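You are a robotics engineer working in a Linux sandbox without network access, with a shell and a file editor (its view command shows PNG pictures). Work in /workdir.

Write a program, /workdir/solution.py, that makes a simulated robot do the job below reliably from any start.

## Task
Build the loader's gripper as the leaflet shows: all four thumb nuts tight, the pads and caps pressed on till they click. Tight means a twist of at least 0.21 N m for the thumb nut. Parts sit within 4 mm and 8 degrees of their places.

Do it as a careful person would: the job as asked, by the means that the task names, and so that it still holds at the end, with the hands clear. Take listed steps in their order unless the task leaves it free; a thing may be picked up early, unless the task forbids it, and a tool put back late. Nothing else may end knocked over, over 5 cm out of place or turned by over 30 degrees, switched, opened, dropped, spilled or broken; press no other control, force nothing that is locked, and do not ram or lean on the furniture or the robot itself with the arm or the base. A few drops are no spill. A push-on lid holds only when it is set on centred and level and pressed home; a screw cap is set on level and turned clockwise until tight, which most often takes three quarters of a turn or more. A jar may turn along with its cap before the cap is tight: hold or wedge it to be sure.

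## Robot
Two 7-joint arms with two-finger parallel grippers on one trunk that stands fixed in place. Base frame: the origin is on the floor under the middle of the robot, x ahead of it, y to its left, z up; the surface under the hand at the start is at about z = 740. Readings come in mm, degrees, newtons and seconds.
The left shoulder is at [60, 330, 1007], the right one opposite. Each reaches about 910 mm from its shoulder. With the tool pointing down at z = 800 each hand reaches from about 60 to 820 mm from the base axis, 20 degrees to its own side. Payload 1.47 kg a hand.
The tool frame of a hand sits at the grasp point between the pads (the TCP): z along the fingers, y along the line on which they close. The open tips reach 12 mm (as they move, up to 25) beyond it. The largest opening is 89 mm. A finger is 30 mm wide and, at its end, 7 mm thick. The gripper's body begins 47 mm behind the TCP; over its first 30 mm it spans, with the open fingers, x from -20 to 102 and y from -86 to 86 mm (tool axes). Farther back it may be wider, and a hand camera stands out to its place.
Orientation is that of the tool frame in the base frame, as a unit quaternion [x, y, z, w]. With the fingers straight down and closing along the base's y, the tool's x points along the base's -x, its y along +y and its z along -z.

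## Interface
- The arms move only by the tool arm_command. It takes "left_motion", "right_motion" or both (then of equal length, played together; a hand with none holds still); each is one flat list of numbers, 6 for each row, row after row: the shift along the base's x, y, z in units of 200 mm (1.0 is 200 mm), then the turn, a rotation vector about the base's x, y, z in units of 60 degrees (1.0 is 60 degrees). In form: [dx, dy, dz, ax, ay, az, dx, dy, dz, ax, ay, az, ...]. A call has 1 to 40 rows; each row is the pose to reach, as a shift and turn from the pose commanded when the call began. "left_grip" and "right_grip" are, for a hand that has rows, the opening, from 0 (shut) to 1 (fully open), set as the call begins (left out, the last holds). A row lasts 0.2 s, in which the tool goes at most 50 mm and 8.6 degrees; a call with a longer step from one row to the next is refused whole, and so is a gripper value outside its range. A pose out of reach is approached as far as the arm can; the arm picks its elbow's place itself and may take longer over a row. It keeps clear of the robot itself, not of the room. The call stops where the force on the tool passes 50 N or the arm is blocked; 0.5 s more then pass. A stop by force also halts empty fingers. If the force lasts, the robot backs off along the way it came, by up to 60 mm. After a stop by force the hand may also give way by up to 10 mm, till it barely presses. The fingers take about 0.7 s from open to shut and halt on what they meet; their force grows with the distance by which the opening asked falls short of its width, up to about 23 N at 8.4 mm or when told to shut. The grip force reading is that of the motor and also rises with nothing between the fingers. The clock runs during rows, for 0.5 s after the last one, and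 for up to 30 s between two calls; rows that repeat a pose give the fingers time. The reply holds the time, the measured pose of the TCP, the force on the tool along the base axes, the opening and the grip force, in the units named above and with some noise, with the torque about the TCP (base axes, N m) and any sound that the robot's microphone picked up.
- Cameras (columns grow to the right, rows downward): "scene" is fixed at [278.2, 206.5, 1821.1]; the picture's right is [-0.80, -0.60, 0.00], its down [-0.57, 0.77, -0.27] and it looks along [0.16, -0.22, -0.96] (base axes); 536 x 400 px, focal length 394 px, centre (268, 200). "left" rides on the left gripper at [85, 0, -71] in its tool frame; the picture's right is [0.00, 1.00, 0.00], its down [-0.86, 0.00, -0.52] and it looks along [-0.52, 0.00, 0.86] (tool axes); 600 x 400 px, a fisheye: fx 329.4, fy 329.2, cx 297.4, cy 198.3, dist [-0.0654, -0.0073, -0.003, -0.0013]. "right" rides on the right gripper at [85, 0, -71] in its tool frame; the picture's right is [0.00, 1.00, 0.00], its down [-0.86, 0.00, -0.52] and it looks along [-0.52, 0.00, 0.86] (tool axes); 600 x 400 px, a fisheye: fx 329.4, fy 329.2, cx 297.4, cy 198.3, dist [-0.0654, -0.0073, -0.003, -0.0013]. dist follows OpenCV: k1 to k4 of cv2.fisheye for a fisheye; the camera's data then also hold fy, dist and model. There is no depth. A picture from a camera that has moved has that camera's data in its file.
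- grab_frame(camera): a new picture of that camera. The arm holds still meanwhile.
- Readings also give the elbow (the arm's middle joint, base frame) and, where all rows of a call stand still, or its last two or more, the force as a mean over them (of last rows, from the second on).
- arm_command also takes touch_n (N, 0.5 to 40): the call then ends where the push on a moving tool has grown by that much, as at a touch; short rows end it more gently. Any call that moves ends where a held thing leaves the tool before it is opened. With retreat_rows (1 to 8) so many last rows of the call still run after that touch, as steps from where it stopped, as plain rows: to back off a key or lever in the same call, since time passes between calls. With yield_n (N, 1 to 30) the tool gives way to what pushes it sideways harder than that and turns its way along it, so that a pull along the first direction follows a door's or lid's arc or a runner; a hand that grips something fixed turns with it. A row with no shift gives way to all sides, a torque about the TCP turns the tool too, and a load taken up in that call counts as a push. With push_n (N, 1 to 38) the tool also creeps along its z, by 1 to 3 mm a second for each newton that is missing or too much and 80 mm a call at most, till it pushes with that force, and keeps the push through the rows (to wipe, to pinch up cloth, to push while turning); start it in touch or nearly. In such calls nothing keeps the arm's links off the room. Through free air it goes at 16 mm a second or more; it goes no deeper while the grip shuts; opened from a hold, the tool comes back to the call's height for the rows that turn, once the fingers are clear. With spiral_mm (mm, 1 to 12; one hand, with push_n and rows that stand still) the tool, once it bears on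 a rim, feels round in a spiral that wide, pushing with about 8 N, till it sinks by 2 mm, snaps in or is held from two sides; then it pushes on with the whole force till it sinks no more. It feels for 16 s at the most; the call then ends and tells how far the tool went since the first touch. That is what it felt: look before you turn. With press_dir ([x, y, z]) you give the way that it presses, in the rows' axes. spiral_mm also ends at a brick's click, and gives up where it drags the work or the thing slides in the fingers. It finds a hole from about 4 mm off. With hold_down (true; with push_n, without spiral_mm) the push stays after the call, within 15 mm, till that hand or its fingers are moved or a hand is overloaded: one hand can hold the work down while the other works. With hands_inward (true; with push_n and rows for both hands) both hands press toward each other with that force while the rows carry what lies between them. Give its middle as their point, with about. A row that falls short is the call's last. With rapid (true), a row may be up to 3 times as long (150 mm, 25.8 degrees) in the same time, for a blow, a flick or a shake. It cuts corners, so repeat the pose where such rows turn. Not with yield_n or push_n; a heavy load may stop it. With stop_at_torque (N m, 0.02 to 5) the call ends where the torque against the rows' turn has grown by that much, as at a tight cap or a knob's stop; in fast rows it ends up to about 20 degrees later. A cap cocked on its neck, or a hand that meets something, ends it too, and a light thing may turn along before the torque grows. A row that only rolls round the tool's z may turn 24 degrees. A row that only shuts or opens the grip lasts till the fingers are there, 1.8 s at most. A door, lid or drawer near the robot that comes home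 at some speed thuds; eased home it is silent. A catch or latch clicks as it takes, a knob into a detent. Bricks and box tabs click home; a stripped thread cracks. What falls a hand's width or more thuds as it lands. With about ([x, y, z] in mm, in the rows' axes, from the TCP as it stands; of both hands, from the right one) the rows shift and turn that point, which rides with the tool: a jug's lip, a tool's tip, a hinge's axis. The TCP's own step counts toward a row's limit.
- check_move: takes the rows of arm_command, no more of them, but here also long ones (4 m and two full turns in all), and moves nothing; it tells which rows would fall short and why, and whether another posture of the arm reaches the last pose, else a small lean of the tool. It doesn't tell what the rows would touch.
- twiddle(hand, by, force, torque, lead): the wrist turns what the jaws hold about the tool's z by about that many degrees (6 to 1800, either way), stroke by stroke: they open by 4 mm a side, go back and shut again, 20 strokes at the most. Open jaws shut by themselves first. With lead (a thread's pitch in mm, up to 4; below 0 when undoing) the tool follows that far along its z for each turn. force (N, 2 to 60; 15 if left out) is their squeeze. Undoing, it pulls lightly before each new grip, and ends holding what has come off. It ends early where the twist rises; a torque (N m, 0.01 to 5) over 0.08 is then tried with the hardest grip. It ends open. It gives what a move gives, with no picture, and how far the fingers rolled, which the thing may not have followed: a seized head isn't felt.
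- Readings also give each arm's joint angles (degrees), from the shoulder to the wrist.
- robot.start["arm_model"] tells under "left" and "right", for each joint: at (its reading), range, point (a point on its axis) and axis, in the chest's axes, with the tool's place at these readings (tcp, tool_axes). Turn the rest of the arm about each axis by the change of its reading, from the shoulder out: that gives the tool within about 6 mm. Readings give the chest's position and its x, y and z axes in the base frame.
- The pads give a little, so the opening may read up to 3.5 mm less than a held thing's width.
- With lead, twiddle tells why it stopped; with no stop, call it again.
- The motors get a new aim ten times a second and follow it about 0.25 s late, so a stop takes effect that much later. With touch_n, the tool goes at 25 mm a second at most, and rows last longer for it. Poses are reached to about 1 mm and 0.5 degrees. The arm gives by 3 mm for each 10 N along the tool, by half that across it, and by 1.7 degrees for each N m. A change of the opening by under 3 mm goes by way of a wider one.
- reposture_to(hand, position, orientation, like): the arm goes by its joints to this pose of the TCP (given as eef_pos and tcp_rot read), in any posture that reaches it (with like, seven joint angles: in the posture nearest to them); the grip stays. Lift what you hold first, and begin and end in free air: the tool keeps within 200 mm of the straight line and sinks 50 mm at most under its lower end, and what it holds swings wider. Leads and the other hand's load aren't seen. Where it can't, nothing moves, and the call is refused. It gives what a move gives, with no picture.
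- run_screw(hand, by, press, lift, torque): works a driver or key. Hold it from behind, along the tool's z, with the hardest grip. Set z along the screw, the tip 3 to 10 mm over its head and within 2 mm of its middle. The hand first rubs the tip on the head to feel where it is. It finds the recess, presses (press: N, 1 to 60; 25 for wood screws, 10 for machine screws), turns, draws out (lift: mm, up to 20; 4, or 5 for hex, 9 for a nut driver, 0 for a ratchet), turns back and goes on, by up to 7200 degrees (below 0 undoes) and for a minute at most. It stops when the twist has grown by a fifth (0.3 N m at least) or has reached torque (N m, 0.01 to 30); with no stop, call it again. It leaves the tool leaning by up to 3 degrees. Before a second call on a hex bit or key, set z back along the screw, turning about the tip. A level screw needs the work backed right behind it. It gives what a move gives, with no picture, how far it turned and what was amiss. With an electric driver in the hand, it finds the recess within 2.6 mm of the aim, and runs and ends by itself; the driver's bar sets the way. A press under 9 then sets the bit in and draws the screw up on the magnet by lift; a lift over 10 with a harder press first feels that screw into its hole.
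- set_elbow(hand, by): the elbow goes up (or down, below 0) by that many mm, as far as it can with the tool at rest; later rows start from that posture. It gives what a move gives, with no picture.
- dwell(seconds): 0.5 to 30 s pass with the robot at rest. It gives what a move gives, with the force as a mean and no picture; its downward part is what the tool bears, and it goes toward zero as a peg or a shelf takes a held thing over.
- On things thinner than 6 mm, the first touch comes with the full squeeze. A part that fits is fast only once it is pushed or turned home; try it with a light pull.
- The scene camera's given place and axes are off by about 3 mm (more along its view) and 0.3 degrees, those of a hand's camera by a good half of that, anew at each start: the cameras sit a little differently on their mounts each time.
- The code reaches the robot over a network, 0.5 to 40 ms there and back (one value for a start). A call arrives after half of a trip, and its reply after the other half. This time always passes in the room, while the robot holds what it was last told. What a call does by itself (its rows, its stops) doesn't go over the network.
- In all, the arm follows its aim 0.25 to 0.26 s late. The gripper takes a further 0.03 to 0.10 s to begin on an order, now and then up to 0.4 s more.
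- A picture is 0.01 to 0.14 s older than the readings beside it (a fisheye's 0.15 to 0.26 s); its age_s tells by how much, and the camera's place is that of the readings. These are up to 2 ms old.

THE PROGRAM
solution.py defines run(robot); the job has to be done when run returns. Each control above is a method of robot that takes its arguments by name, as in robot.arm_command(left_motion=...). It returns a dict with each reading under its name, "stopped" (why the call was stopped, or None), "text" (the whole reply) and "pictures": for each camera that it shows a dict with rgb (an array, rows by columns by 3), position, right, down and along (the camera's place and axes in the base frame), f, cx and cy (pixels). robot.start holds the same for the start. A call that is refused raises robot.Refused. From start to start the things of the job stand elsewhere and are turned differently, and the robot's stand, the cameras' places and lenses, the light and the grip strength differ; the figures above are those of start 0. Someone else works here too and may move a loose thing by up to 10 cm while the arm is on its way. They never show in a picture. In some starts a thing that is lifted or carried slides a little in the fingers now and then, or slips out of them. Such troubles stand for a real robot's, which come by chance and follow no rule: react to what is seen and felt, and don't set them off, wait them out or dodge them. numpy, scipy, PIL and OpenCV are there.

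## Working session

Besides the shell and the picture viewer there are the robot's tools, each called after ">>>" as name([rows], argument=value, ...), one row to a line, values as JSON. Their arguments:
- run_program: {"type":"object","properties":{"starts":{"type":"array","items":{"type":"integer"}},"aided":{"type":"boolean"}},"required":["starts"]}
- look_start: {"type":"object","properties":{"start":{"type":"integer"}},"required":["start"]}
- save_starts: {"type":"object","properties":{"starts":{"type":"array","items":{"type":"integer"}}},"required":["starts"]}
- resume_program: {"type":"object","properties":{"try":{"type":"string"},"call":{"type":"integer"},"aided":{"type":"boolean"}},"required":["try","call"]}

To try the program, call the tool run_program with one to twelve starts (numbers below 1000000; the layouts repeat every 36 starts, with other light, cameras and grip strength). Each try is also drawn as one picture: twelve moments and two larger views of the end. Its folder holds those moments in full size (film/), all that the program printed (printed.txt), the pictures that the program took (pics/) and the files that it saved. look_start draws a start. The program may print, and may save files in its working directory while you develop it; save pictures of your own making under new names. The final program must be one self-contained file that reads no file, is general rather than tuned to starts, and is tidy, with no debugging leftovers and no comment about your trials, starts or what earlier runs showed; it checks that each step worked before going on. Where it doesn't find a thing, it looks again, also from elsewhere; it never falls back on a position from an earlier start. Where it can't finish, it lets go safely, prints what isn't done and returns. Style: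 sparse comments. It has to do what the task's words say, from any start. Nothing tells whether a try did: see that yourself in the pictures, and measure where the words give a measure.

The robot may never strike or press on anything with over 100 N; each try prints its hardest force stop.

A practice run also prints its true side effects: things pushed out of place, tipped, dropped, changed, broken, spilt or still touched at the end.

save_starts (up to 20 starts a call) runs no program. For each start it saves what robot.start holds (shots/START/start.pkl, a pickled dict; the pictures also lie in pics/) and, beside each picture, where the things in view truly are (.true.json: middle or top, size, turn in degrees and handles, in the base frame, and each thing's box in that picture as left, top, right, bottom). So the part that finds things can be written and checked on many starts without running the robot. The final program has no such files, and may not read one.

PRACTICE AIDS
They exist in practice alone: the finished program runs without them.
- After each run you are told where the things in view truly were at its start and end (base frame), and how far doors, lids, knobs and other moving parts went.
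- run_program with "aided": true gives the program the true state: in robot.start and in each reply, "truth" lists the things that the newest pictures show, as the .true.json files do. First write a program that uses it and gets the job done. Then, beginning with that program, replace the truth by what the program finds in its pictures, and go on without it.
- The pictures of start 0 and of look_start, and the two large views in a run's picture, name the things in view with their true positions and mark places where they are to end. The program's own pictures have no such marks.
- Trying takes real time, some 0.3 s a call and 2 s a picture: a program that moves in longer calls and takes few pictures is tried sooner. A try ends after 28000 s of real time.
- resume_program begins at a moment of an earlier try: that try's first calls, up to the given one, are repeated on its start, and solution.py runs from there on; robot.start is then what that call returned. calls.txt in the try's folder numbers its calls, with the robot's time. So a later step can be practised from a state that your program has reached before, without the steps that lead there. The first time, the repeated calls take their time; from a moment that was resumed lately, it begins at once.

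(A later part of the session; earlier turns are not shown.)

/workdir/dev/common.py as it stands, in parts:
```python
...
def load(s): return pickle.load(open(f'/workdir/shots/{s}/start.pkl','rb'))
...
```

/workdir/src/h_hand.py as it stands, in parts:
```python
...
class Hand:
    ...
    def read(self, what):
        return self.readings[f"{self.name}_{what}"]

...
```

```bash
cd /workdir; cat src/l_job.py; cat src/i_mover.py
```

```text
# ---------------------------------------------------------------- handling one part

PITCH, TWIST = 1.25, 0.3
# tops: heights of the pins that it goes over; proud: how far above its seat it stops before it is screwed or pressed on
Step = namedtuple("Step", "kind seat tops proud", defaults=[0.0])


class Handler(Lookout):
    def choose(self, parts, seat):
        """One of these parts, a grip, and None if that takes it to its seat, else the holds that would."""
        finishers, options = self.finishers(parts[0], seat), []
        for part, hand in product(parts, self.hands):
            for grip in self.grips(hand, part):
                cost = min((c for c, h, hold in finishers if h is hand and np.allclose(hold, grip.hold, atol=0.1)), default=np.inf)
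                options.append((grip.cost + min(cost, 30) + 0.5 * hand.parked, part, grip, None if cost < 30 else finishers))
        if min((option[0] for option in options), default=np.inf) > 40:
            options += [(grip.cost + 30, part, grip, finishers) for part in parts for grip in [self.rescue(part)] if grip]
        return min(options, key=lambda option: option[0], default=(0, parts[0], None, None))[1:]

    def retake(self, part, seat):
        """Like `choose`, for a part that is on its pin already and is finished where it is."""
        part.T = raised(seat, part.T[2, 3] - seat[2, 3])
        if grips := [grip for hand in self.hands for grip in self.grips(hand, part, 4)]:
            return part, min(grips, key=lambda grip: grip.cost), None
        raise NoWay(f"the {part.kind} can't be reached on its pin")

    def back_off(self, hand, T, opening, why):
        hand.grip(opening)
        hand.by(45 * upward(T))
        raise Trouble(why)

    def close_on(self, hand, T, opening, width, slack):
        """Bring the fingers down beside a thing and shut them."""
        hand.unhindered(hand.line(hand.leaned(shifted(T, 42 * upward(T)), 1)))
        if hand.line(hand.leaned(T, 1), step=5, touch_n=4)["stopped"]:
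            hand.by(45 * upward(T))
            raise Trouble("the fingers met something on their way down")
        hand.grip(0)
        if not max(width - 4 - slack, 3) < hand.opening() < width + 0.5 + slack:
            self.back_off(hand, T, opening, "the fingers missed")

    def pick(self, part, grip):
        hand, bench = grip.hand, self.bench
        G = inverse(part.T) @ grip.tool
        plain = np.allclose(G @ grip.hold, np.eye(4), atol=0.1) and tilt_of(part.T) < 1
        self.failed.append(grip.tool)
        self.spread(hand, grip.opening)
        self.travel(hand, shifted(grip.tool, 58 * upward(grip.tool)))
        before = part.T  #DEV
        view = hand.look()
        shown = bench.study(view, part.centre(), 190, 1.2)
        show(view, [part.thing()] + bench.things(part), 'pre')  #DEV
        note('pre', part.kind, part.T[:3, 3], part.T[:3, 3] - before[:3, 3], heading(part.T[:, 0]))  #DEV
        if part not in shown and (part.seen_from > 200 or bench.in_sight(view, part) > 0.7):
            bench.distrust(part)
            raise Trouble(f"the {part.kind} isn't where it was")
        if bench.turned_over(view, part):
            part.T = flipped(part.solids, part.T)
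            raise Trouble(f"the {part.kind} stands on its head")
        T = part.T @ G
        if self.cost(hand, T, grip.opening, bench.things(part), 4) == np.inf:
            raise Trouble(f"the {part.kind} needs another grip")
        self.close_on(hand, T, grip.opening, grip.width, 1 if plain else 10)
        hand.load, hand.hold, hand.width, part.doubt = part, grip.hold, hand.opening(), 0 if plain else 12
        bench.lose(part)
        if plain:
            view = hand.look()
            part.T, support, _ = fit_about(0.5, [view], part.solids, part.T, part.play(1.5, 2), bench.things())
            if part.kit.period and support < 0.42 and len(self.failed) < 4:
                hand.load = None
                self.back_off(hand, T, grip.opening, f"the {part.kind} sits wrongly in the fingers")
            self.failed.pop()
            hand.hold = inverse(view.tool) @ part.T
            show(view, [part.thing()], 'grip')  #DEV
            note('hold', hand.hold[:3, 3], grip.hold[:3, 3], turn_vector(hand.hold[:3, :3] @ G[:3, :3]))  #DEV

    def foot(self, hand):
        return (hand.tool() @ hand.hold)[2, 3]

    def holding_at(self, hand, S):
        """The tool pose that has the load at S, or leaning about its foot if the arm's reach demands it."""
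        return hand.leaned(S @ inverse(hand.hold), 2, S[:3, 3])

    def sink(self, hand, S, marks, by, touch):
        """Lower the load toward S, and `by` beyond, till it bears; slowly near the marked heights."""
        z, way = (hand.aim @ hand.hold)[2, 3], []
        while z > S[2, 3] - by + 0.01:
            z -= min(z - S[2, 3] + by, np.clip(min(abs(z - mark) for mark in marks) - 2.5, 1, 3))
            way.append(self.holding_at(hand, raised(S, z - S[2, 3])))
        for done in range(0, len(way), 40):
            if hand.rows([offset(hand.aim, T) for T in way[done:done + 40]], touch_n=touch)["stopped"]:
                return

    def check_slide(self, hand):
        """See whether the load has slid down between the fingers, and allow for it."""
        part, view = hand.load, hand.look()
        T = view.tool @ hand.hold
        hit = max((fit([view], part.solids, raised(T, -h), (0.15, 0.15, 1.5, 0, 0, 0), self.bench.built()) for h in (0, 2.5, 5, 7.5)), key=merit)
        note('slide', hit.T[:3, 3] - T[:3, 3], hit.support)  #DEV
        show(view, [(part.solids, hit.T)] + self.bench.built(), 'hand')  #DEV
        if hit.support > 0.45 and T[2, 3] - hit.T[2, 3] > 0.8:
            hand.hold = inverse(view.tool) @ raised(T, hit.T[2, 3] - T[2, 3])

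    def over_pin(self, hand, step, S):
        """Hold a pad over its pin, and give its seat by a close picture: the lever swings away from a search by feel."""
        hand.line(self.holding_at(hand, raised(S, 16)), step=4)
        view = hand.look()
        view.covers.append((hand.load.solids, view.tool @ hand.hold))
        self.bench.refit_lever([view], min(self.bench.levers(), key=lambda p: apart(apply(p.T, [PAD_X, 0, 0]), S[:3, 3])), 2)
        note('over_pin', step.seat()[:3, 3] - S[:3, 3])  #DEV
        return pose(step.seat()[:3, 3], S[:3, :3])

    def insert(self, hand, step, S):
        """Slide the held part down its pins."""
        tops, z = [TABLE + top for top in step.tops], S[2, 3] + step.proud
        hand.snapped, last = False, np.inf
        for aside in np.vstack([np.zeros((2, 2)), circle(0, 0, 1, 5)]):
            if step.kind == "jaw pad" and self.foot(hand) > z + 1.2:
                S = shifted(self.over_pin(hand, step, S), np.r_[aside, 0])
            self.sink(hand, S, tops + [z], 6 - step.proud, 8)
            note('SEAT', step.kind, self.foot(hand) - S[2, 3])  #DEV
            if self.foot(hand) > z + 1.2 and last == np.inf:
                self.check_slide(hand)
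            now = self.foot(hand)
            if now < z + 1.2:
                hand.load.T = S
                return
            if now > last - 1 and step.kind != "jaw pad":
                hand.rows(np.zeros((3, 6)), push_n=12, spiral_mm=3)
                S = shifted(S, ((hand.tool() @ hand.hold)[:3, 3] - S[:3, 3]) * [1, 1, 0] * (self.foot(hand) < now - 1))
            last = now
        raise Trouble(f"the {step.kind} doesn't go onto its pins")

    def let_go(self, hand, spare=4):
        hand.load = None
        if hand.opening() < hand.width + spare:
            hand.grip(hand.width + 2 * spare)
        hand.line(hand.leaned(shifted(hand.aim, 40 * upward(hand.aim))), step=15)

    def set_down(self, hand, finishers=()):
        part, S = hand.load, self.clearing(hand, finishers)
        note('clearing', S[:3, 3], tilt_of(S), 'tool', 180 - tilt_of(S @ inverse(hand.hold)))  #DEV
        self.travel(hand, raised(S, 15 + part.doubt) @ inverse(hand.hold))
        self.sink(hand, S, [S[2, 3]], 5 + part.doubt, 2.5)
        note('SET', self.foot(hand) - S[2, 3])  #DEV
        self.let_go(hand, 6)
        part.T, part.seen_from = flat(*S[:2, 3], TABLE, heading(S[:, 0])), np.inf
        self.bench.last_seen = apply(S, middle(part.solids))
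        if not part.doubt:
            self.bench.loose.append(part)

    def make_room(self, part):
        """Free a part that can't be gripped: take a neighbour away, or slide the part to a better place."""
        if self.move_neighbour(part, 25):
            return
        if stroke := self.shove(part):
            self.push(part, *stroke)
        elif not self.move_neighbour(part, 90):
            self.bench.distrust(part)
            raise Trouble(f"the {part.kind} can't be reached where it lies")

    def move_neighbour(self, part, within):
        P = apply(part.T, skin(part.solids))
        gaps = {p: gap(P, [p.thing()], within) for p in self.bench.loose if p is not part}
        for other in sorted((p for p in gaps if gaps[p] < within), key=gaps.get):
            plain = [grip for hand in self.hands for grip in self.grips(hand, other)]
            if grip := min(plain, key=lambda grip: grip.cost) if plain else self.rescue(other):
                note('neighbour', other.kind, other.T[:3, 3])  #DEV
                self.pick(other, grip)
                self.set_down(grip.hand)
                self.hunt(other.kind)
                return True
        return False

    def push(self, part, hand, T, shift, end):
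        self.spread(hand, 0)
        self.travel(hand, raised(T, 50))
        before = part.T
        self.bench.study(hand.look(), part.centre(), 190, 1.2)
        if part not in self.bench.loose or not same_place(part.kind, before, part.T, 3):
            return
        self.failed.append(T)
        if not hand.line(T, step=5, touch_n=4)["stopped"]:
            hand.by(shift, step=5, touch_n=10)
            hand.by(-4 * unit(shift))
            part.T = end
        self.bench.lose(part)
        hand.line(hand.leaned(raised(hand.aim, 50)))

    def wind_back(self, hand, nut):
        """Come down afresh beside a nut on its thread, with reach to spare and the wrist ready for strokes about its middle."""
        S = pose(nut.T[:3, 3] + 3 * UP)
        G = gripping(0, 0, heading(hand.outward(S[:3, 3])) + 255, 0, nut.kit.tips, nut.kit.width)
        T = hand.leaned(S @ G, 7, apply(S, middle(nut.solids[:1])))
        self.let_go(hand, 6)
        self.travel(hand, hand.leaned(raised(T, 40)))
        if hand.line(T, step=5, touch_n=4)["stopped"]:
            hand.by(40 * UP)
            raise Trouble("the fingers met something on their way down")

    def tighten(self, hand):
        nut, hand.load = hand.load, None
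        self.bench.lose(nut)
        stretched = hand.slack(hand.aim) < 6
        for by in [300 if stretched else 1000] + 7 * [1000]:
            stopped = hand.call("twiddle", None, hand=hand.name, by=by, lead=PITCH, torque=TWIST)["stopped"] or ""
            if "twist" in stopped:
                return
            if stopped or stretched:
                self.wind_back(hand, nut)
        self.let_go(hand)
        raise Trouble("the thumb nut didn't come tight")

    def press(self, hand):
        S = hand.load.T
        for force in (12, 18, 25, 32):
            if not hand.snapped:
                hand.by(-UP * (self.foot(hand) - S[2, 3] + 0.3 * force - 1), step=0.7, touch_n=force)
                note('PRESS', self.foot(hand) - S[2, 3], hand.snapped)  #DEV
        hand.line(self.holding_at(hand, S), step=1)
        if not hand.snapped:
            if not hand.by(7 * UP, step=1, touch_n=4)["stopped"]:
                raise Trouble(f"the {hand.load.kind} didn't click")
            hand.line(self.holding_at(hand, S), step=1)


# ---------------------------------------------------------------- the job

LEVER_YAW = 4.95


class Job(Handler):
    def steps(self):
        def at(x, y, z, yaw=0.0):
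            return lambda: self.bench.base @ flat(x, y, z, yaw)

        def on(kind, side, x, y, z):
            post = apply(self.bench.base, [0, side * POST_Y, 0])
            return lambda: min((p.T for p in self.bench.fitted if p.kind == kind), key=lambda T: apart(T[:3, 3], post)) @ flat(x, y, z)

        def link(side):
            a, b = on("air cylinder", side, 67, side * 13, 22)()[:3, 3], on("finger lever", side, -32, 0, 12)()[:3, 3]
            note('pins', apart(a, b))  #DEV
            return flat(*(a + b) / 2, heading(b - a))

        return [
            Step("slide rail", at(DOWEL_X, 0, PLATE, 90), [DOWEL_TOP]),
            Step("air cylinder", at(STUD_X, 0, PLATE), [STUD_TOP]),
            *(Step("thumb nut", at(STUD_X, s * STUD_Y, 44), [STUD_TOP], 7.8) for s in SIDES),
            *(Step("flanged bush", at(0, s * POST_Y, PLATE), [POST_TOP]) for s in SIDES),
            *(Step("finger lever", at(0, s * POST_Y, 42, -s * LEVER_YAW), [POST_TOP, 54]) for s in SIDES),
            *(Step("toggle link", lambda s=s: link(s), [71.4, 69.5]) for s in SIDES),
            *(Step("spacer sleeve", at(0, s * POST_Y, 54), [POST_TOP]) for s in SIDES),
            Step("cover plate", at(-14, 0, 72), [POST_TOP]),
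            *(Step("thumb nut", at(0, s * POST_Y, 82), [POST_TOP], 8.8) for s in SIDES),
            *(Step("port cap", on("air cylinder", s, s * 22, 0, 32), [73.2], 5) for s in SIDES),
            *(Step("jaw pad", on("finger lever", s, PAD_X, 0, 12), [65.5], 5) for s in SIDES),
        ]

    def lever_seat(self, lever):
        side = np.sign((inverse(self.bench.base) @ lever.T)[1, 3])
        return self.bench.base @ flat(0, side * POST_Y, 42, -side * LEVER_YAW)

    def askew(self, lever):
        """How far the lever's tip is from its place."""
        return apart(*(apply(T, [PAD_X, 0, 0]) for T in (lever.T, self.lever_seat(lever))))

    def nudge(self, lever):
        """Take a fitted lever by its long arm and swing it back to its place."""
        seat, options = self.lever_seat(lever), []
        things = [p.thing() for p in self.bench.loose] + [t for t in self.bench.built(lever) if t[0] is not SHAPES["jaw pad"]]
        for hand, x, yaw in product(self.hands, (110, 95, 60, 40), (0, 180)):
            G = gripping(x, 0, yaw, 0, 3, 22)
            cost, opening = self.opened(hand, lever.T @ G, 23, things)
            options.append((cost + self.cost(hand, seat @ G, 30, things) + 2 * hand.parked - x / 20, hand, lever.T @ G, opening))
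        cost, hand, T, opening = min(options, key=lambda option: option[0])
        if cost == np.inf:
            raise NoWay("the finger lever can't be reached")
        self.spread(hand, opening)
        self.travel(hand, raised(T, 50))
        self.failed.append(T)
        self.close_on(hand, T, opening, 22, 3)
        self.failed.pop()
        way = offset(lever.T, seat)
        # A lever that lies on the other one comes down only at the end of its swing.
        shares = np.linspace(0, 1, min(int(np.linalg.norm(way[3:])) + 3, 40))[1:, None] ** [1, 1, 6, 6, 6, 1]
        hand.rows([offset(hand.aim, moved(T, way * share, lever.T[:3, 3])) for share in shares], touch_n=8)
        hand.grip(30)
        hand.by(45 * UP, step=15)
        lever.T = seat

    def straighten(self, limit):
        for lever in 3 * sorted(self.bench.levers(), key=self.askew, reverse=True):
            if self.askew(lever) > limit:
                note('straighten', self.askew(lever))  #DEV
                with suppress(Trouble):
                    self.nudge(lever)
                self.bench.pictures = self.tour(self.busy())

    def attempt(self, step, doubted):
        """One go at a step; False if it only prepared the next. `doubted`: the pictures have denied the step before."""
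        bench, seat = self.bench, step.seat()
        parts = [p for p in bench.loose if p.kind == step.kind]
        if not parts:
            raise Missing(f"no {step.kind} is to be found")
        on_pin = [p for p in parts if any(same_place(p.kind, p.T, raised(seat, h), 2) for h in np.linspace(0, step.proud, 4))]
        if on_pin and not step.proud:
            part, hand, doubted = on_pin[0], self.busy(), True
            bench.lose(part)
        else:
            in_the_way = [p for p in parts if p.clearance(bench.built()) < 3]
            part, grip, finishers = self.retake(on_pin[0], seat) if on_pin else self.choose(in_the_way or parts, seat)
            if grip is None:
                self.make_room(part)
                return False
            hand = grip.hand
            note('choose', part.kind, part.T[:3, 3], hand.name, finishers is None, grip.cost, grip.opening, 'tilt', 180 - tilt_of(grip.tool))  #DEV
            self.pick(part, grip)
            if finishers is not None:
                self.set_down(hand, finishers)
                return False
            if not on_pin:
                seat = self.seating(hand, part, hand.hold, seat)[1]
                self.travel(hand, self.holding_at(hand, raised(seat, TABLE + step.tops[0] + 14 - seat[2, 3])))
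            self.insert(hand, step, seat)
            if step.proud:
                (self.tighten if step.kind == "thumb nut" else self.press)(hand)
            self.let_go(hand)
        bench.fitted.append(part)
        views = self.tour(hand)
        show(views[1], [part.thing()] + bench.built(part), 'done')  #DEV
        if not bench.seated(views, part) and not (on_pin and doubted):
            bench.lose(part)
            raise Unseen(f"the {part.kind} isn't seen in its seat")
        bench.pictures = views
        return True

    def mount(self, step):
        self.failed, trouble, doubted = [], None, False
        for _ in range(20):
            try:
                for hand in self.hands:
                    if hand.load:
                        self.set_down(hand)
                self.hunt(step.kind)
                if step.kind in ("toggle link", "jaw pad"):
                    if trouble:
                        self.tour(self.busy())
                    if any(self.askew(lever) > 15 and self.move_neighbour(lever, 10) for lever in self.bench.levers()):
                        continue
                    self.straighten(4)
                if self.attempt(step, doubted):
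                    return
            except Trouble as error:
                if isinstance(error, Missing) and isinstance(trouble, Missing):
                    raise
                trouble, doubted = error, doubted or isinstance(error, Unseen)
                note('TROUBLE', trouble)  #DEV
                print(f"Trying again: {trouble}.")
                if isinstance(error, Dropped):
                    hand = self.busy()
                    self.bench.last_seen = hand.aim[:3, 3]
                    hand.line(hand.leaned(raised(hand.aim, 50)))
        raise Trouble(f"the {step.kind} can't be fitted: {trouble or 'it gives no good grip'}")

    def withdraw(self):
        for hand in sorted(self.hands, key=lambda h: h.parked):
            try:
                if hand.load:
                    self.set_down(hand)
                if not hand.parked:
                    self.park(hand)
            except Trouble as trouble:
                print(f"The {hand.name} hand stays where it is: {trouble}.")

    def in_place(self, step, part):
        """Whether the last pictures show a part where it belongs; covered ones were checked as they went on."""
        if part.kind == "finger lever":
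            return self.bench.seated(self.bench.pictures, part) and self.askew(part) < 3.5
        part.T = pose(step.seat()[:3, 3], part.T[:3, :3])
        return not step.proud or self.bench.seated(self.bench.pictures, part)

    def build(self):
        steps = self.steps()
        try:
            for step in steps:
                if steps.index(step) < len(self.bench.fitted): continue  #DEV
                checkpoint(self, step.kind)  #DEV
                self.mount(step)
            checkpoint(self, 'end')  #DEV
            self.straighten(2)
        except Trouble as trouble:
            print(f"Stopped: {trouble}.")
        finally:
            self.withdraw()
        left = [step.kind for step in steps[len(self.bench.fitted):]]
        if left:
            print("Not fitted:", ", ".join(left))
        elif amiss := [part.kind for step, part in zip(steps, self.bench.fitted) if not self.in_place(step, part)]:
            print("Fitted, but not seen in place at the end:", ", ".join(amiss))
        else:
            print("The gripper is built.")


def run(robot):
    job = Job(robot)
    try:
        job.survey()
    except Trouble as trouble:
        print(f"Nothing is fitted: {trouble}.")
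        if job.bench:
            job.withdraw()
    else:
        job.build()


# ---------------------------------------------------------------- moving about

def upward(T):
    """The steepest way up on which the jaws slide off what is between them."""
    return unit(UP - T[2, 1] * T[:3, 1])


class Mover:
    def __init__(self, robot):
        self.robot, self.readings = robot, dict(robot.start)
        self.hands = [Hand(robot, self.readings, name) for name in ("left", "right")]
        self.bench = None

    def other(self, hand):
        return self.hands[hand is self.hands[0]]

    def elbow_room(self, hand, q):
        balls = hand.limbs(q)
        return min(gap(balls, self.bench.upright() + self.bench.built(), 80), balls[:, 2].min() - TABLE - 45) - LIMB

    def posture(self, hand, poses, margin=3.0):
        """Joint angles for the first pose, with the elbow tucked in as far as any of them demands; or None."""
        for tuck in (0, 25, -25, 50, -50):
            qs = [hand.joints(T, tuck, margin) for T in poses]
            if not tuck and any(q is None for q in qs):
                break
            if all(q is not None and self.elbow_room(hand, q) > 0 for q in qs):
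                return qs[0]
        return None

    def lowest(self, hand, T, relief, least):
        """The height from which hand and load clear everything, at this place and in this attitude."""
        X = hand.skin()
        for most in (150, np.inf):
            T = raised(T, min(most, relief.lift(apply(hand.leaned(T), X), least)))
        return T[2, 3]

    def route(self, hand, goal):
        """Postures to swing through: the lowest way on which hand and arm stay clear."""
        relief, X, now = Relief(self.bench.obstacles(hand.load)), hand.skin(), hand.angles()
        other, room = [self.other(hand).thing()], min(0, self.elbow_room(hand, now) - 1)
        ends = hand.aim, self.off_walls(goal, X)
        heights = [max(T[2, 3], self.lowest(hand, T, relief, 48) + 3) for T in ends]

        def free(q):
            P = apply(hand.forward(q)[0], X)
            return relief.lift(P, 48) < 4 and self.elbow_room(hand, q) > room and gap(P, other, 10) >= 10

        for detour in (None, "in front", "elbow in"):
            for floor in np.arange(min(heights), max(1130, min(heights) + 1), 20):
                first, last = (hand.leaned(raised(T, max(z, floor) - T[2, 3])) for T, z in zip(ends, heights))
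                a, b = hand.refine(first, now), self.posture(hand, [last, hand.leaned(goal)], 1)
                if b is None:
                    break
                qs = [now if a is None else a, b]
                if detour == "in front":
                    via = hand.joints(aimed(420, 200 * hand.side, floor, 180))
                    qs[1:1] = [np.r_[via[:6], q[6]] for q in qs]
                if detour == "elbow in":
                    qs[1:1] = [hand.refine(T, q + np.array([-1, 0, 1, 0, 0, 0, 0]) * (40 - q[2])) for T, q in zip((first, last), qs)]
                if all(q is not None for q in qs) and all(free(q) for a, b in zip(qs, qs[1:]) for q in hand.between(a, b)[1:]):
                    return first, qs
        raise NoWay(f"the {hand.name} arm has no free way")

    def rise(self, hand, T):
        """Go up to T; a load that doesn't come along is left where it is."""
        reply = hand.line(T, step=20)
        if hand.load and (reply["stopped"] or np.linalg.norm(hand.read("contact_force")) > 12):
            part, hand.load = hand.load, None
            hand.grip(hand.width + 12)
            raise Dropped(f"the {part.kind} holds fast")
        hand.unhindered(reply)

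    def swing_over(self, hand, goal):
        first, qs = self.route(hand, goal)
        if first[2, 3] > hand.aim[2, 3] + 3:
            self.rise(hand, first)
        for a, b in zip(qs, qs[1:]):
            for q in np.linspace(a, b, int(abs(b[0] - a[0]) / 65) + 2)[1:]:
                hand.swing(q)

    def carry(self, hand, goal):
        """Take the load over the goal, gently and no higher than need be; False if the arm has to swing for it."""
        a, b = hand.angles(), self.posture(hand, [hand.leaned(T) for T in (self.off_walls(goal, hand.skin()), goal)], 1)
        if b is None or b[2] or abs(a[2]) > 12:
            return False
        relief = Relief(self.bench.obstacles(hand.load), 12 + hand.load.doubt)
        # The wrist turns first: rows that turn it far would draw the elbow outward.
        turned = np.r_[a[:6], b[6]] if abs(b[6] - a[6]) > 30 else a
        qs = hand.between(turned, b, 0.7)
        way = [hand.forward(q)[0] for q in qs]
        z = np.array([self.lowest(hand, T, relief, 22 + hand.load.doubt) for T in way])
        z[0] = max(hand.aim[2, 3], *(self.lowest(hand, hand.forward(q)[0], relief, 22) for q in hand.between(a, turned)))
        z[-1] = max(z[-1], goal[2, 3])
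        along = np.r_[0, np.cumsum([apart(A[:3, 3], B[:3, 3]) + angle_between(A, B) for A, B in zip(way, way[1:])])]
        z = (z - np.maximum(np.abs(along - along[:, None]) - 15, 0)).max(1)
        way = [hand.leaned(raised(T, height - T[2, 3]), 3) for T, height in zip(way, z)]
        qs = hand.follow(way[::3] + way[-1:], turned)
        if z.max() > 1000 or min((self.elbow_room(hand, q) for q in qs), default=-1) < 0:
            return False
        self.rise(hand, hand.leaned(raised(hand.aim, z[0] - hand.aim[2, 3]), 3))
        if turned is not a:
            hand.swing(qs[0])
        hand.glide([hand.aim] + way[1:])
        return True

    def off_walls(self, T, X):
        """T, drawn back till these points of the tool are well clear of the side walls."""
        along = apply(inverse(self.bench.base) @ T, X)[:, 0]
        return shifted(T, self.bench.base[:3, 0] * (max(0, LEFT_WALL + 30 - along.min()) - max(0, along.max() + 30 - RIGHT_WALL)))

    def disengage(self, hand, X, least):
        """Rise over the things on the bench and draw back from the walls, as far as these points of the tool need."""
        relief, T = Relief(self.bench.things(hand.load)), self.off_walls(hand.aim, X)
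        lift = max(relief.lift(apply(M, X), least) for M in (hand.aim, T))
        if lift > 0:
            self.rise(hand, hand.leaned(raised(hand.aim, lift + 3)))
        if apart(T[:3, 3], hand.aim[:3, 3]) > 1:
            hand.unhindered(hand.line(self.off_walls(hand.aim, X)))

    def leave_wall(self, hand):
        if gap(apply(hand.aim, hand.skin()), [(WALLS, self.bench.base)], 28) < 28:
            self.disengage(hand, hand.skin(), 22)

    def travel(self, hand, goal):
        if not self.other(hand).parked:
            self.park(self.other(hand))
        hand.parked = False
        self.leave_wall(hand)
        if not (hand.load and self.carry(hand, goal)):
            self.swing_over(hand, goal)
        if hand.aim[2, 3] > goal[2, 3] + 1 or apart(hand.aim[:3, 3], goal[:3, 3]) > 3:
            hand.unhindered(hand.line(hand.leaned(goal, 3), step=20))

    def park(self, hand):
        self.leave_wall(hand)
        self.swing_over(hand, hand.home)
        hand.parked = True

    def spread(self, hand, opening):
        """Set the empty fingers' opening, after rising to where there is room for that."""
        if abs(hand.opening() - opening) > 2:
            self.disengage(hand, np.vstack([hand_skin(round(opening)), hand.skin()]), 48)
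            hand.grip(opening)

    def viewpoint(self, hand, p, yaw, pitch=0.0, back=0.0):
        """A pose over p, clear of everything, that this hand can take at about this yaw; or None."""
        relief = Relief(self.bench.obstacles(), 24)
        for more in (0, 20, -20, 45, -45):
            T = aimed(*p, yaw + more, pitch)
            T = shifted(T, back * unit(T[:3, 0] * [1, 1, 0]))
            for inward in (0, 50, 100):
                M = shifted(T, inward * unit(np.r_[self.bench.base[:2, 3] - [150, 0] - p[:2], 0]))
                lift = max(0.0, self.lowest(hand, M, relief, 60) - M[2, 3])
                if lift < 90 and self.posture(hand, [hand.leaned(raised(M, lift))], 8) is not None:
                    return raised(M, lift)
        return None
```

```bash
cd /workdir/dev; pgrep -af z2.py; wc -l z2_*.txt; ls z2_*.pkl; cat > z3.py <<'E'
import re,glob,numpy as np
rows={}
for f in glob.glob('z2_*.txt'):
    for l in open(f):
        m=re.match(r'(\d+) (\d+) (.*)',l)
        if m: rows[int(m[1])]=[(a[0][0],int(a[0][1:]),float(a[1]),float(a[2]),float(a[3])) for a in (p.split() for p in m[3].split('|')) if a]
print(len(rows))
def margins(key,first=True):
    out=[]
    for s,R in rows.items():
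        R=[r for r in R if r[1]==1 or not first]
        g=max((key(r) for r in R if r[4]<20),default=-9); b=max((key(r) for r in R if r[4]>=40),default=-9)
        out.append((round(g-b,2),s))
    return sorted(out)[:8]
print('support',margins(lambda r:r[3]))
print('support all',margins(lambda r:r[3],False))
print('sum',margins(lambda r:r[2]+r[3]))
print('sum all',margins(lambda r:r[2]+r[3],False))
print('product all',margins(lambda r:r[2]*r[3],False))
print('worst true',sorted((max((round(r[2]+r[3],2),r[2],r[3]) for r in R if r[4]<20),s) for s,R in rows.items())[:8])
print('worst true score',sorted((max(r[2] for r in R if r[4]<20),s) for s,R in rows.items())[:8])
print('worst true support',sorted((max(r[3] for r in R if r[4]<20),s) for s,R in rows.items())[:8])
print('best false',sorted(((round(r[2]+r[3],2),r[2],r[3],r[0],s) for s,R in rows.items() for r in R if r[4]>=40),reverse=True)[:8])
print('best false score',sorted(((r[2],r[3],r[0],s) for s,R in rows.items() for r in R if r[4]>=40),reverse=True)[:8])
print('error of chosen',sorted(((max(R,key=lambda r:r[2]+r[3])[4],s) for s,R in rows.items()),reverse=True)[:8])
print('error of chosen old',sorted(((max([r for r in R if r[1]==1],key=lambda r:r[3])[4],s) for s,R in rows.items()),reverse=True)[:8])
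E
python3 z3.py; grep -n "def view_of" -A14 ../src/h_hand.py; grep -n "def look" -A14 ../src/h_hand.py; sed -n 1,75p ../src/h_hand.py
```

```text
   69 z2_0.txt
   69 z2_1.txt
  138 total
z2_0.pkl
z2_1.pkl
138
support [(-0.01, 13215), (0.28, 6032), (0.31, 12156), (0.32, 6024), (0.33, 5017), (0.36, 3), (0.38, 5016), (0.44, 11393)]
support all [(-0.01, 13215), (0.06, 6023), (0.07, 5018), (0.09, 7056), (0.09, 10094), (0.1, 6028), (0.1, 12193), (0.11, 7045)]
sum [(0.49, 13215), (0.71, 11393), (0.73, 5016), (0.74, 3), (0.81, 6024), (0.81, 12156), (0.84, 5017), (0.84, 6032)]
sum all [(0.33, 5018), (0.41, 10094), (0.43, 5014), (0.44, 11016), (0.46, 0), (0.46, 6028), (0.48, 6023), (0.48, 7059)]
product all [(0.14, 5018), (0.2, 10094), (0.22, 7056), (0.22, 13215), (0.23, 5014), (0.23, 6023), (0.25, 6028), (0.25, 7059)]
worst true [((1.24, 0.84, 0.4), 5018), ((1.35, 0.89, 0.46), 6039), ((1.35, 0.96, 0.39), 7056), ((1.36, 0.9, 0.46), 10094), ((1.37, 0.96, 0.41), 6023), ((1.38, 0.97, 0.41), 7059), ((1.39, 0.91, 0.48), 6028), ((1.39, 0.95, 0.44), 7041)]
worst true score [(0.84, 5018), (0.86, 13082), (0.89, 18), (0.89, 6039), (0.89, 7049), (0.89, 12305), (0.9, 10094), (0.91, 5000)]
worst true support [(0.39, 7056), (0.41, 7059), (0.42, 5018), (0.43, 6023), (0.44, 7041), (0.44, 11091), (0.45, 3), (0.45, 7042)]
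best false [(1.04, 0.7, 0.34, 'r', 0), (1.02, 0.71, 0.31, 'l', 13365), (1.02, 0.68, 0.34, 'r', 11016), (1.02, 0.68, 0.34, 'l', 7), (1.02, 0.65, 0.37, 'l', 9018), (1.01, 0.67, 0.34, 'l', 12455), (1.01, 0.66, 0.35, 'l', 6030), (1.01, 0.66, 0.35, 'l', 5014)]
best false score [(0.72, 0.28, 'r', 11), (0.72, 0.22, 'l', 11432), (0.72, 0.15, 'l', 6021), (0.71, 0.31, 'l', 13365), (0.71, 0.24, 'l', 9032), (0.71, 0.15, 'r', 12379), (0.71, 0.15, 'r', 6031), (0.7, 0.34, 'r', 0)]
error of chosen [(9.0, 9033), (9.0, 6038), (8.0, 10401), (8.0, 10026), (8.0, 7048), (6.0, 9050), (4.0, 12305), (4.0, 12119)]
error of chosen old [(297.0, 13215), (8.0, 10026), (7.0, 5018), (6.0, 9050), (5.0, 13365), (5.0, 12305), (4.0, 12119), (4.0, 12045)]
189:    def view_of(self, picture):
190-        view = View(picture, self.fix)
191-        view.name, view.table, view.tool = self.name, self.table, view.given @ inverse(CAMERA)
192-        view.covers = [(hand_solids(self.opening()), view.tool)]
193-        return view
194-
195-    def look(self):
196-        time.sleep(0.5)
197-        reply = self.robot.grab_frame(camera=self.name)
198-        view = self.view_of(reply["pictures"][self.name])
199-        log_view(view, reply)  #DEV
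200-        return view
201-
202-
203-@lru_cache(None)
195:    def look(self):
196-        time.sleep(0.5)
197-        reply = self.robot.grab_frame(camera=self.name)
198-        view = self.view_of(reply["pictures"][self.name])
199-        log_view(view, reply)  #DEV
200-        return view
201-
202-
203-@lru_cache(None)
204-def hand_skin(opening):
205-    return skin(hand_solids(opening) + [CAMERA_BODY])


# ---------------------------------------------------------------- arms

LIMB = 44.0


class Hand:
    def __init__(self, robot, readings, name):
        self.robot, self.readings, self.name = robot, readings, name
        self.side = 1 if name == "left" else -1
        model, chest = robot.start["arm_model"][name], np.array(robot.start["chest position"])
        self.at, self.limits = np.array(model["at"]), np.array(model["range"])
        self.points, self.axes = np.array(model["point"]) + chest, unit(np.array(model["axis"]))
        self.rest = pose(np.array(model["tcp"]) + chest, self.tool()[:3, :3])
        self.shoulder = self.points[0]
        self.span = np.linalg.norm(np.diff(self.points[[1, 3, 5]], axis=0), axis=1).sum()
        wrist = apply(inverse(self.rest), self.points[5])
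        self.wrist_back, self.wrist_aside = -wrist[2], np.hypot(*wrist[:2])
        self.home, self.fix = aimed(300, 330 * self.side, 1060, 180), np.zeros(6)
        self.table = table_colour(View(robot.start["pictures"][name], self.fix))
        self.load = self.hold = self.width = None
        self.snapped = False
        self.aim, self.parked = self.tool(), False

    def read(self, what):
        return self.readings[f"{self.name}_{what}"]

    def tool(self):
        return pose(self.read("eef_pos"), Rotation.from_quat(self.read("tcp_rot")).as_matrix())

    def opening(self):
        return float(self.read("gripper_width"))

    def angles(self):
        return np.array(self.read("joint angles"), float)

    def thing(self):
        return hand_solids(self.opening()) + [CAMERA_BODY], self.tool()

    def skin(self):
        points = hand_skin(round(self.opening()))
        return np.vstack([points, apply(self.hold, skin(self.load.solids))]) if self.load else points

    def forward(self, q):
        R, t, points, axes = np.eye(3), np.zeros(3), [], []
        for point, axis, angle in zip(self.points, self.axes, q - self.at):
            points.append(R @ point + t)
            axes.append(R @ axis)
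            Q = turn(axis * angle)
            t, R = t + R @ (point - Q @ point), R @ Q
        return pose(t, R) @ self.rest, np.array(points), np.array(axes)

    def outward(self, p):
        return unit((p[:3] - self.shoulder) * [1, 1, 0])

    def slack(self, T):
        """How much longer the arm is than this pose needs."""
        z = T[:3, 2]
        neck = T[:3, 3] - self.wrist_back * z
        out = self.outward(neck)
        return self.span - np.linalg.norm(neck - self.wrist_aside * unit(out - (out @ z) * z) - self.shoulder)

    def limbs(self, q):
        """Centres of balls of radius LIMB round elbow, forearm and wrist, which stand out to the arm's own side."""
        _, points, axes = self.forward(q)
        elbow, wrist = points[3] + 85 * self.side * axes[3], points[5] + 60 * self.side * axes[5]
        return np.array([elbow, (elbow + wrist) / 2, wrist, points[5]])

    def refine(self, T, q):
        """The posture near q, with the same third joint, that gives this pose; or None."""
        q, free = np.array(q, float), [0, 1, 3, 4, 5, 6]
        for _ in range(40):
            M, points, axes = self.forward(q)
            error = np.r_[T[:3, 3] - M[:3, 3], 300 * cv2.Rodrigues(T[:3, :3] @ M[:3, :3].T)[0].ravel()]
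```

```bash
cd /workdir/dev; grep -n "WALL" ../src/c_models.py ../src/a_head.py; cat edit.py; cat build.sh; python3 - <<'E'
from edit import edit
import inspect
print(inspect.signature(edit))
E
ls ../runs | grep -E "7056|7059|5018|6023|7041|11091|7042"; python3 - <<'E'
import pickle,numpy as np,glob
exec(open('common.py').read())
for k in range(36):
    b=pickle.load(open(f'layouts/{k}.pkl','rb'))['base']; print(k,b[:2,3].round(), end='; ')
P=[(load(os.path.basename(d))['left_eef_pos'],load(os.path.basename(d))['right_eef_pos']) for d in glob.glob('/workdir/shots/*')]
P=np.array(P); print(); print(P.min(0),P.max(0))
E
```

```text
../src/c_models.py:68:LEFT_WALL, RIGHT_WALL = -560.0, 572.0
../src/c_models.py:69:WALLS = [block(-900, LEFT_WALL, -900, 900, -100, 900), block(RIGHT_WALL, 900, -900, 900, -100, 900)]
def edit(f,*pairs):
    s=open('/workdir/src/'+f).read()
    for a,b in zip(pairs[::2],pairs[1::2]):
        assert s.count(a)==1,(f,a,s.count(a))
        s=s.replace(a,b)
    open('/workdir/src/'+f,'w').write(s)
#!/bin/bash
# build.sh final | dev [extra.py]
cd /workdir
if [ "$1" = final ]; then cat src/*.py | grep -v '#DEV' > solution.py; else cat src/*.py dev/devlog.py $2 > solution.py; fi
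python3 -c "import ast;ast.parse(open('solution.py').read())" && wc -l solution.py
(f, *pairs)
027_start5018
032_start11091
0 [575. -25.]; 1 [575. -25.]; 2 [626. -25.]; 3 [525.  25.]; 4 [525. -75.]; 5 [626. -75.]; 6 [625.  25.]; 7 [575. -26.]; 8 [475.  74.]; 9 [625.  26.]; 10 [575. -25.]; 11 [575. -26.]; 12 [524. -75.]; 13 [525. -75.]; 14 [675. -26.]; 15 [575. -25.]; 16 [524.  25.]; 17 [526. -75.]; 18 [675. -25.]; 19 [625.  25.]; 20 [525. -75.]; 21 [525. -75.]; 22 [525. -75.]; 23 [575.  25.]; 24 [525. -25.]; 25 [575. -75.]; 26 [625.  24.]; 27 [525. -75.]; 28 [675. -25.]; 29 [626. -75.]; 30 [625. -76.]; 31 [575. -25.]; 32 [624. -75.]; 33 [625.  25.]; 34 [526. -25.]; 35 [575. -75.]; 
[[ 333.3   49.4  997.5]
 [ 271.1 -534.3 1022.3]] [[ 465.7  295.2 1126.5]
 [ 467.1  -70.  1127.4]]
```

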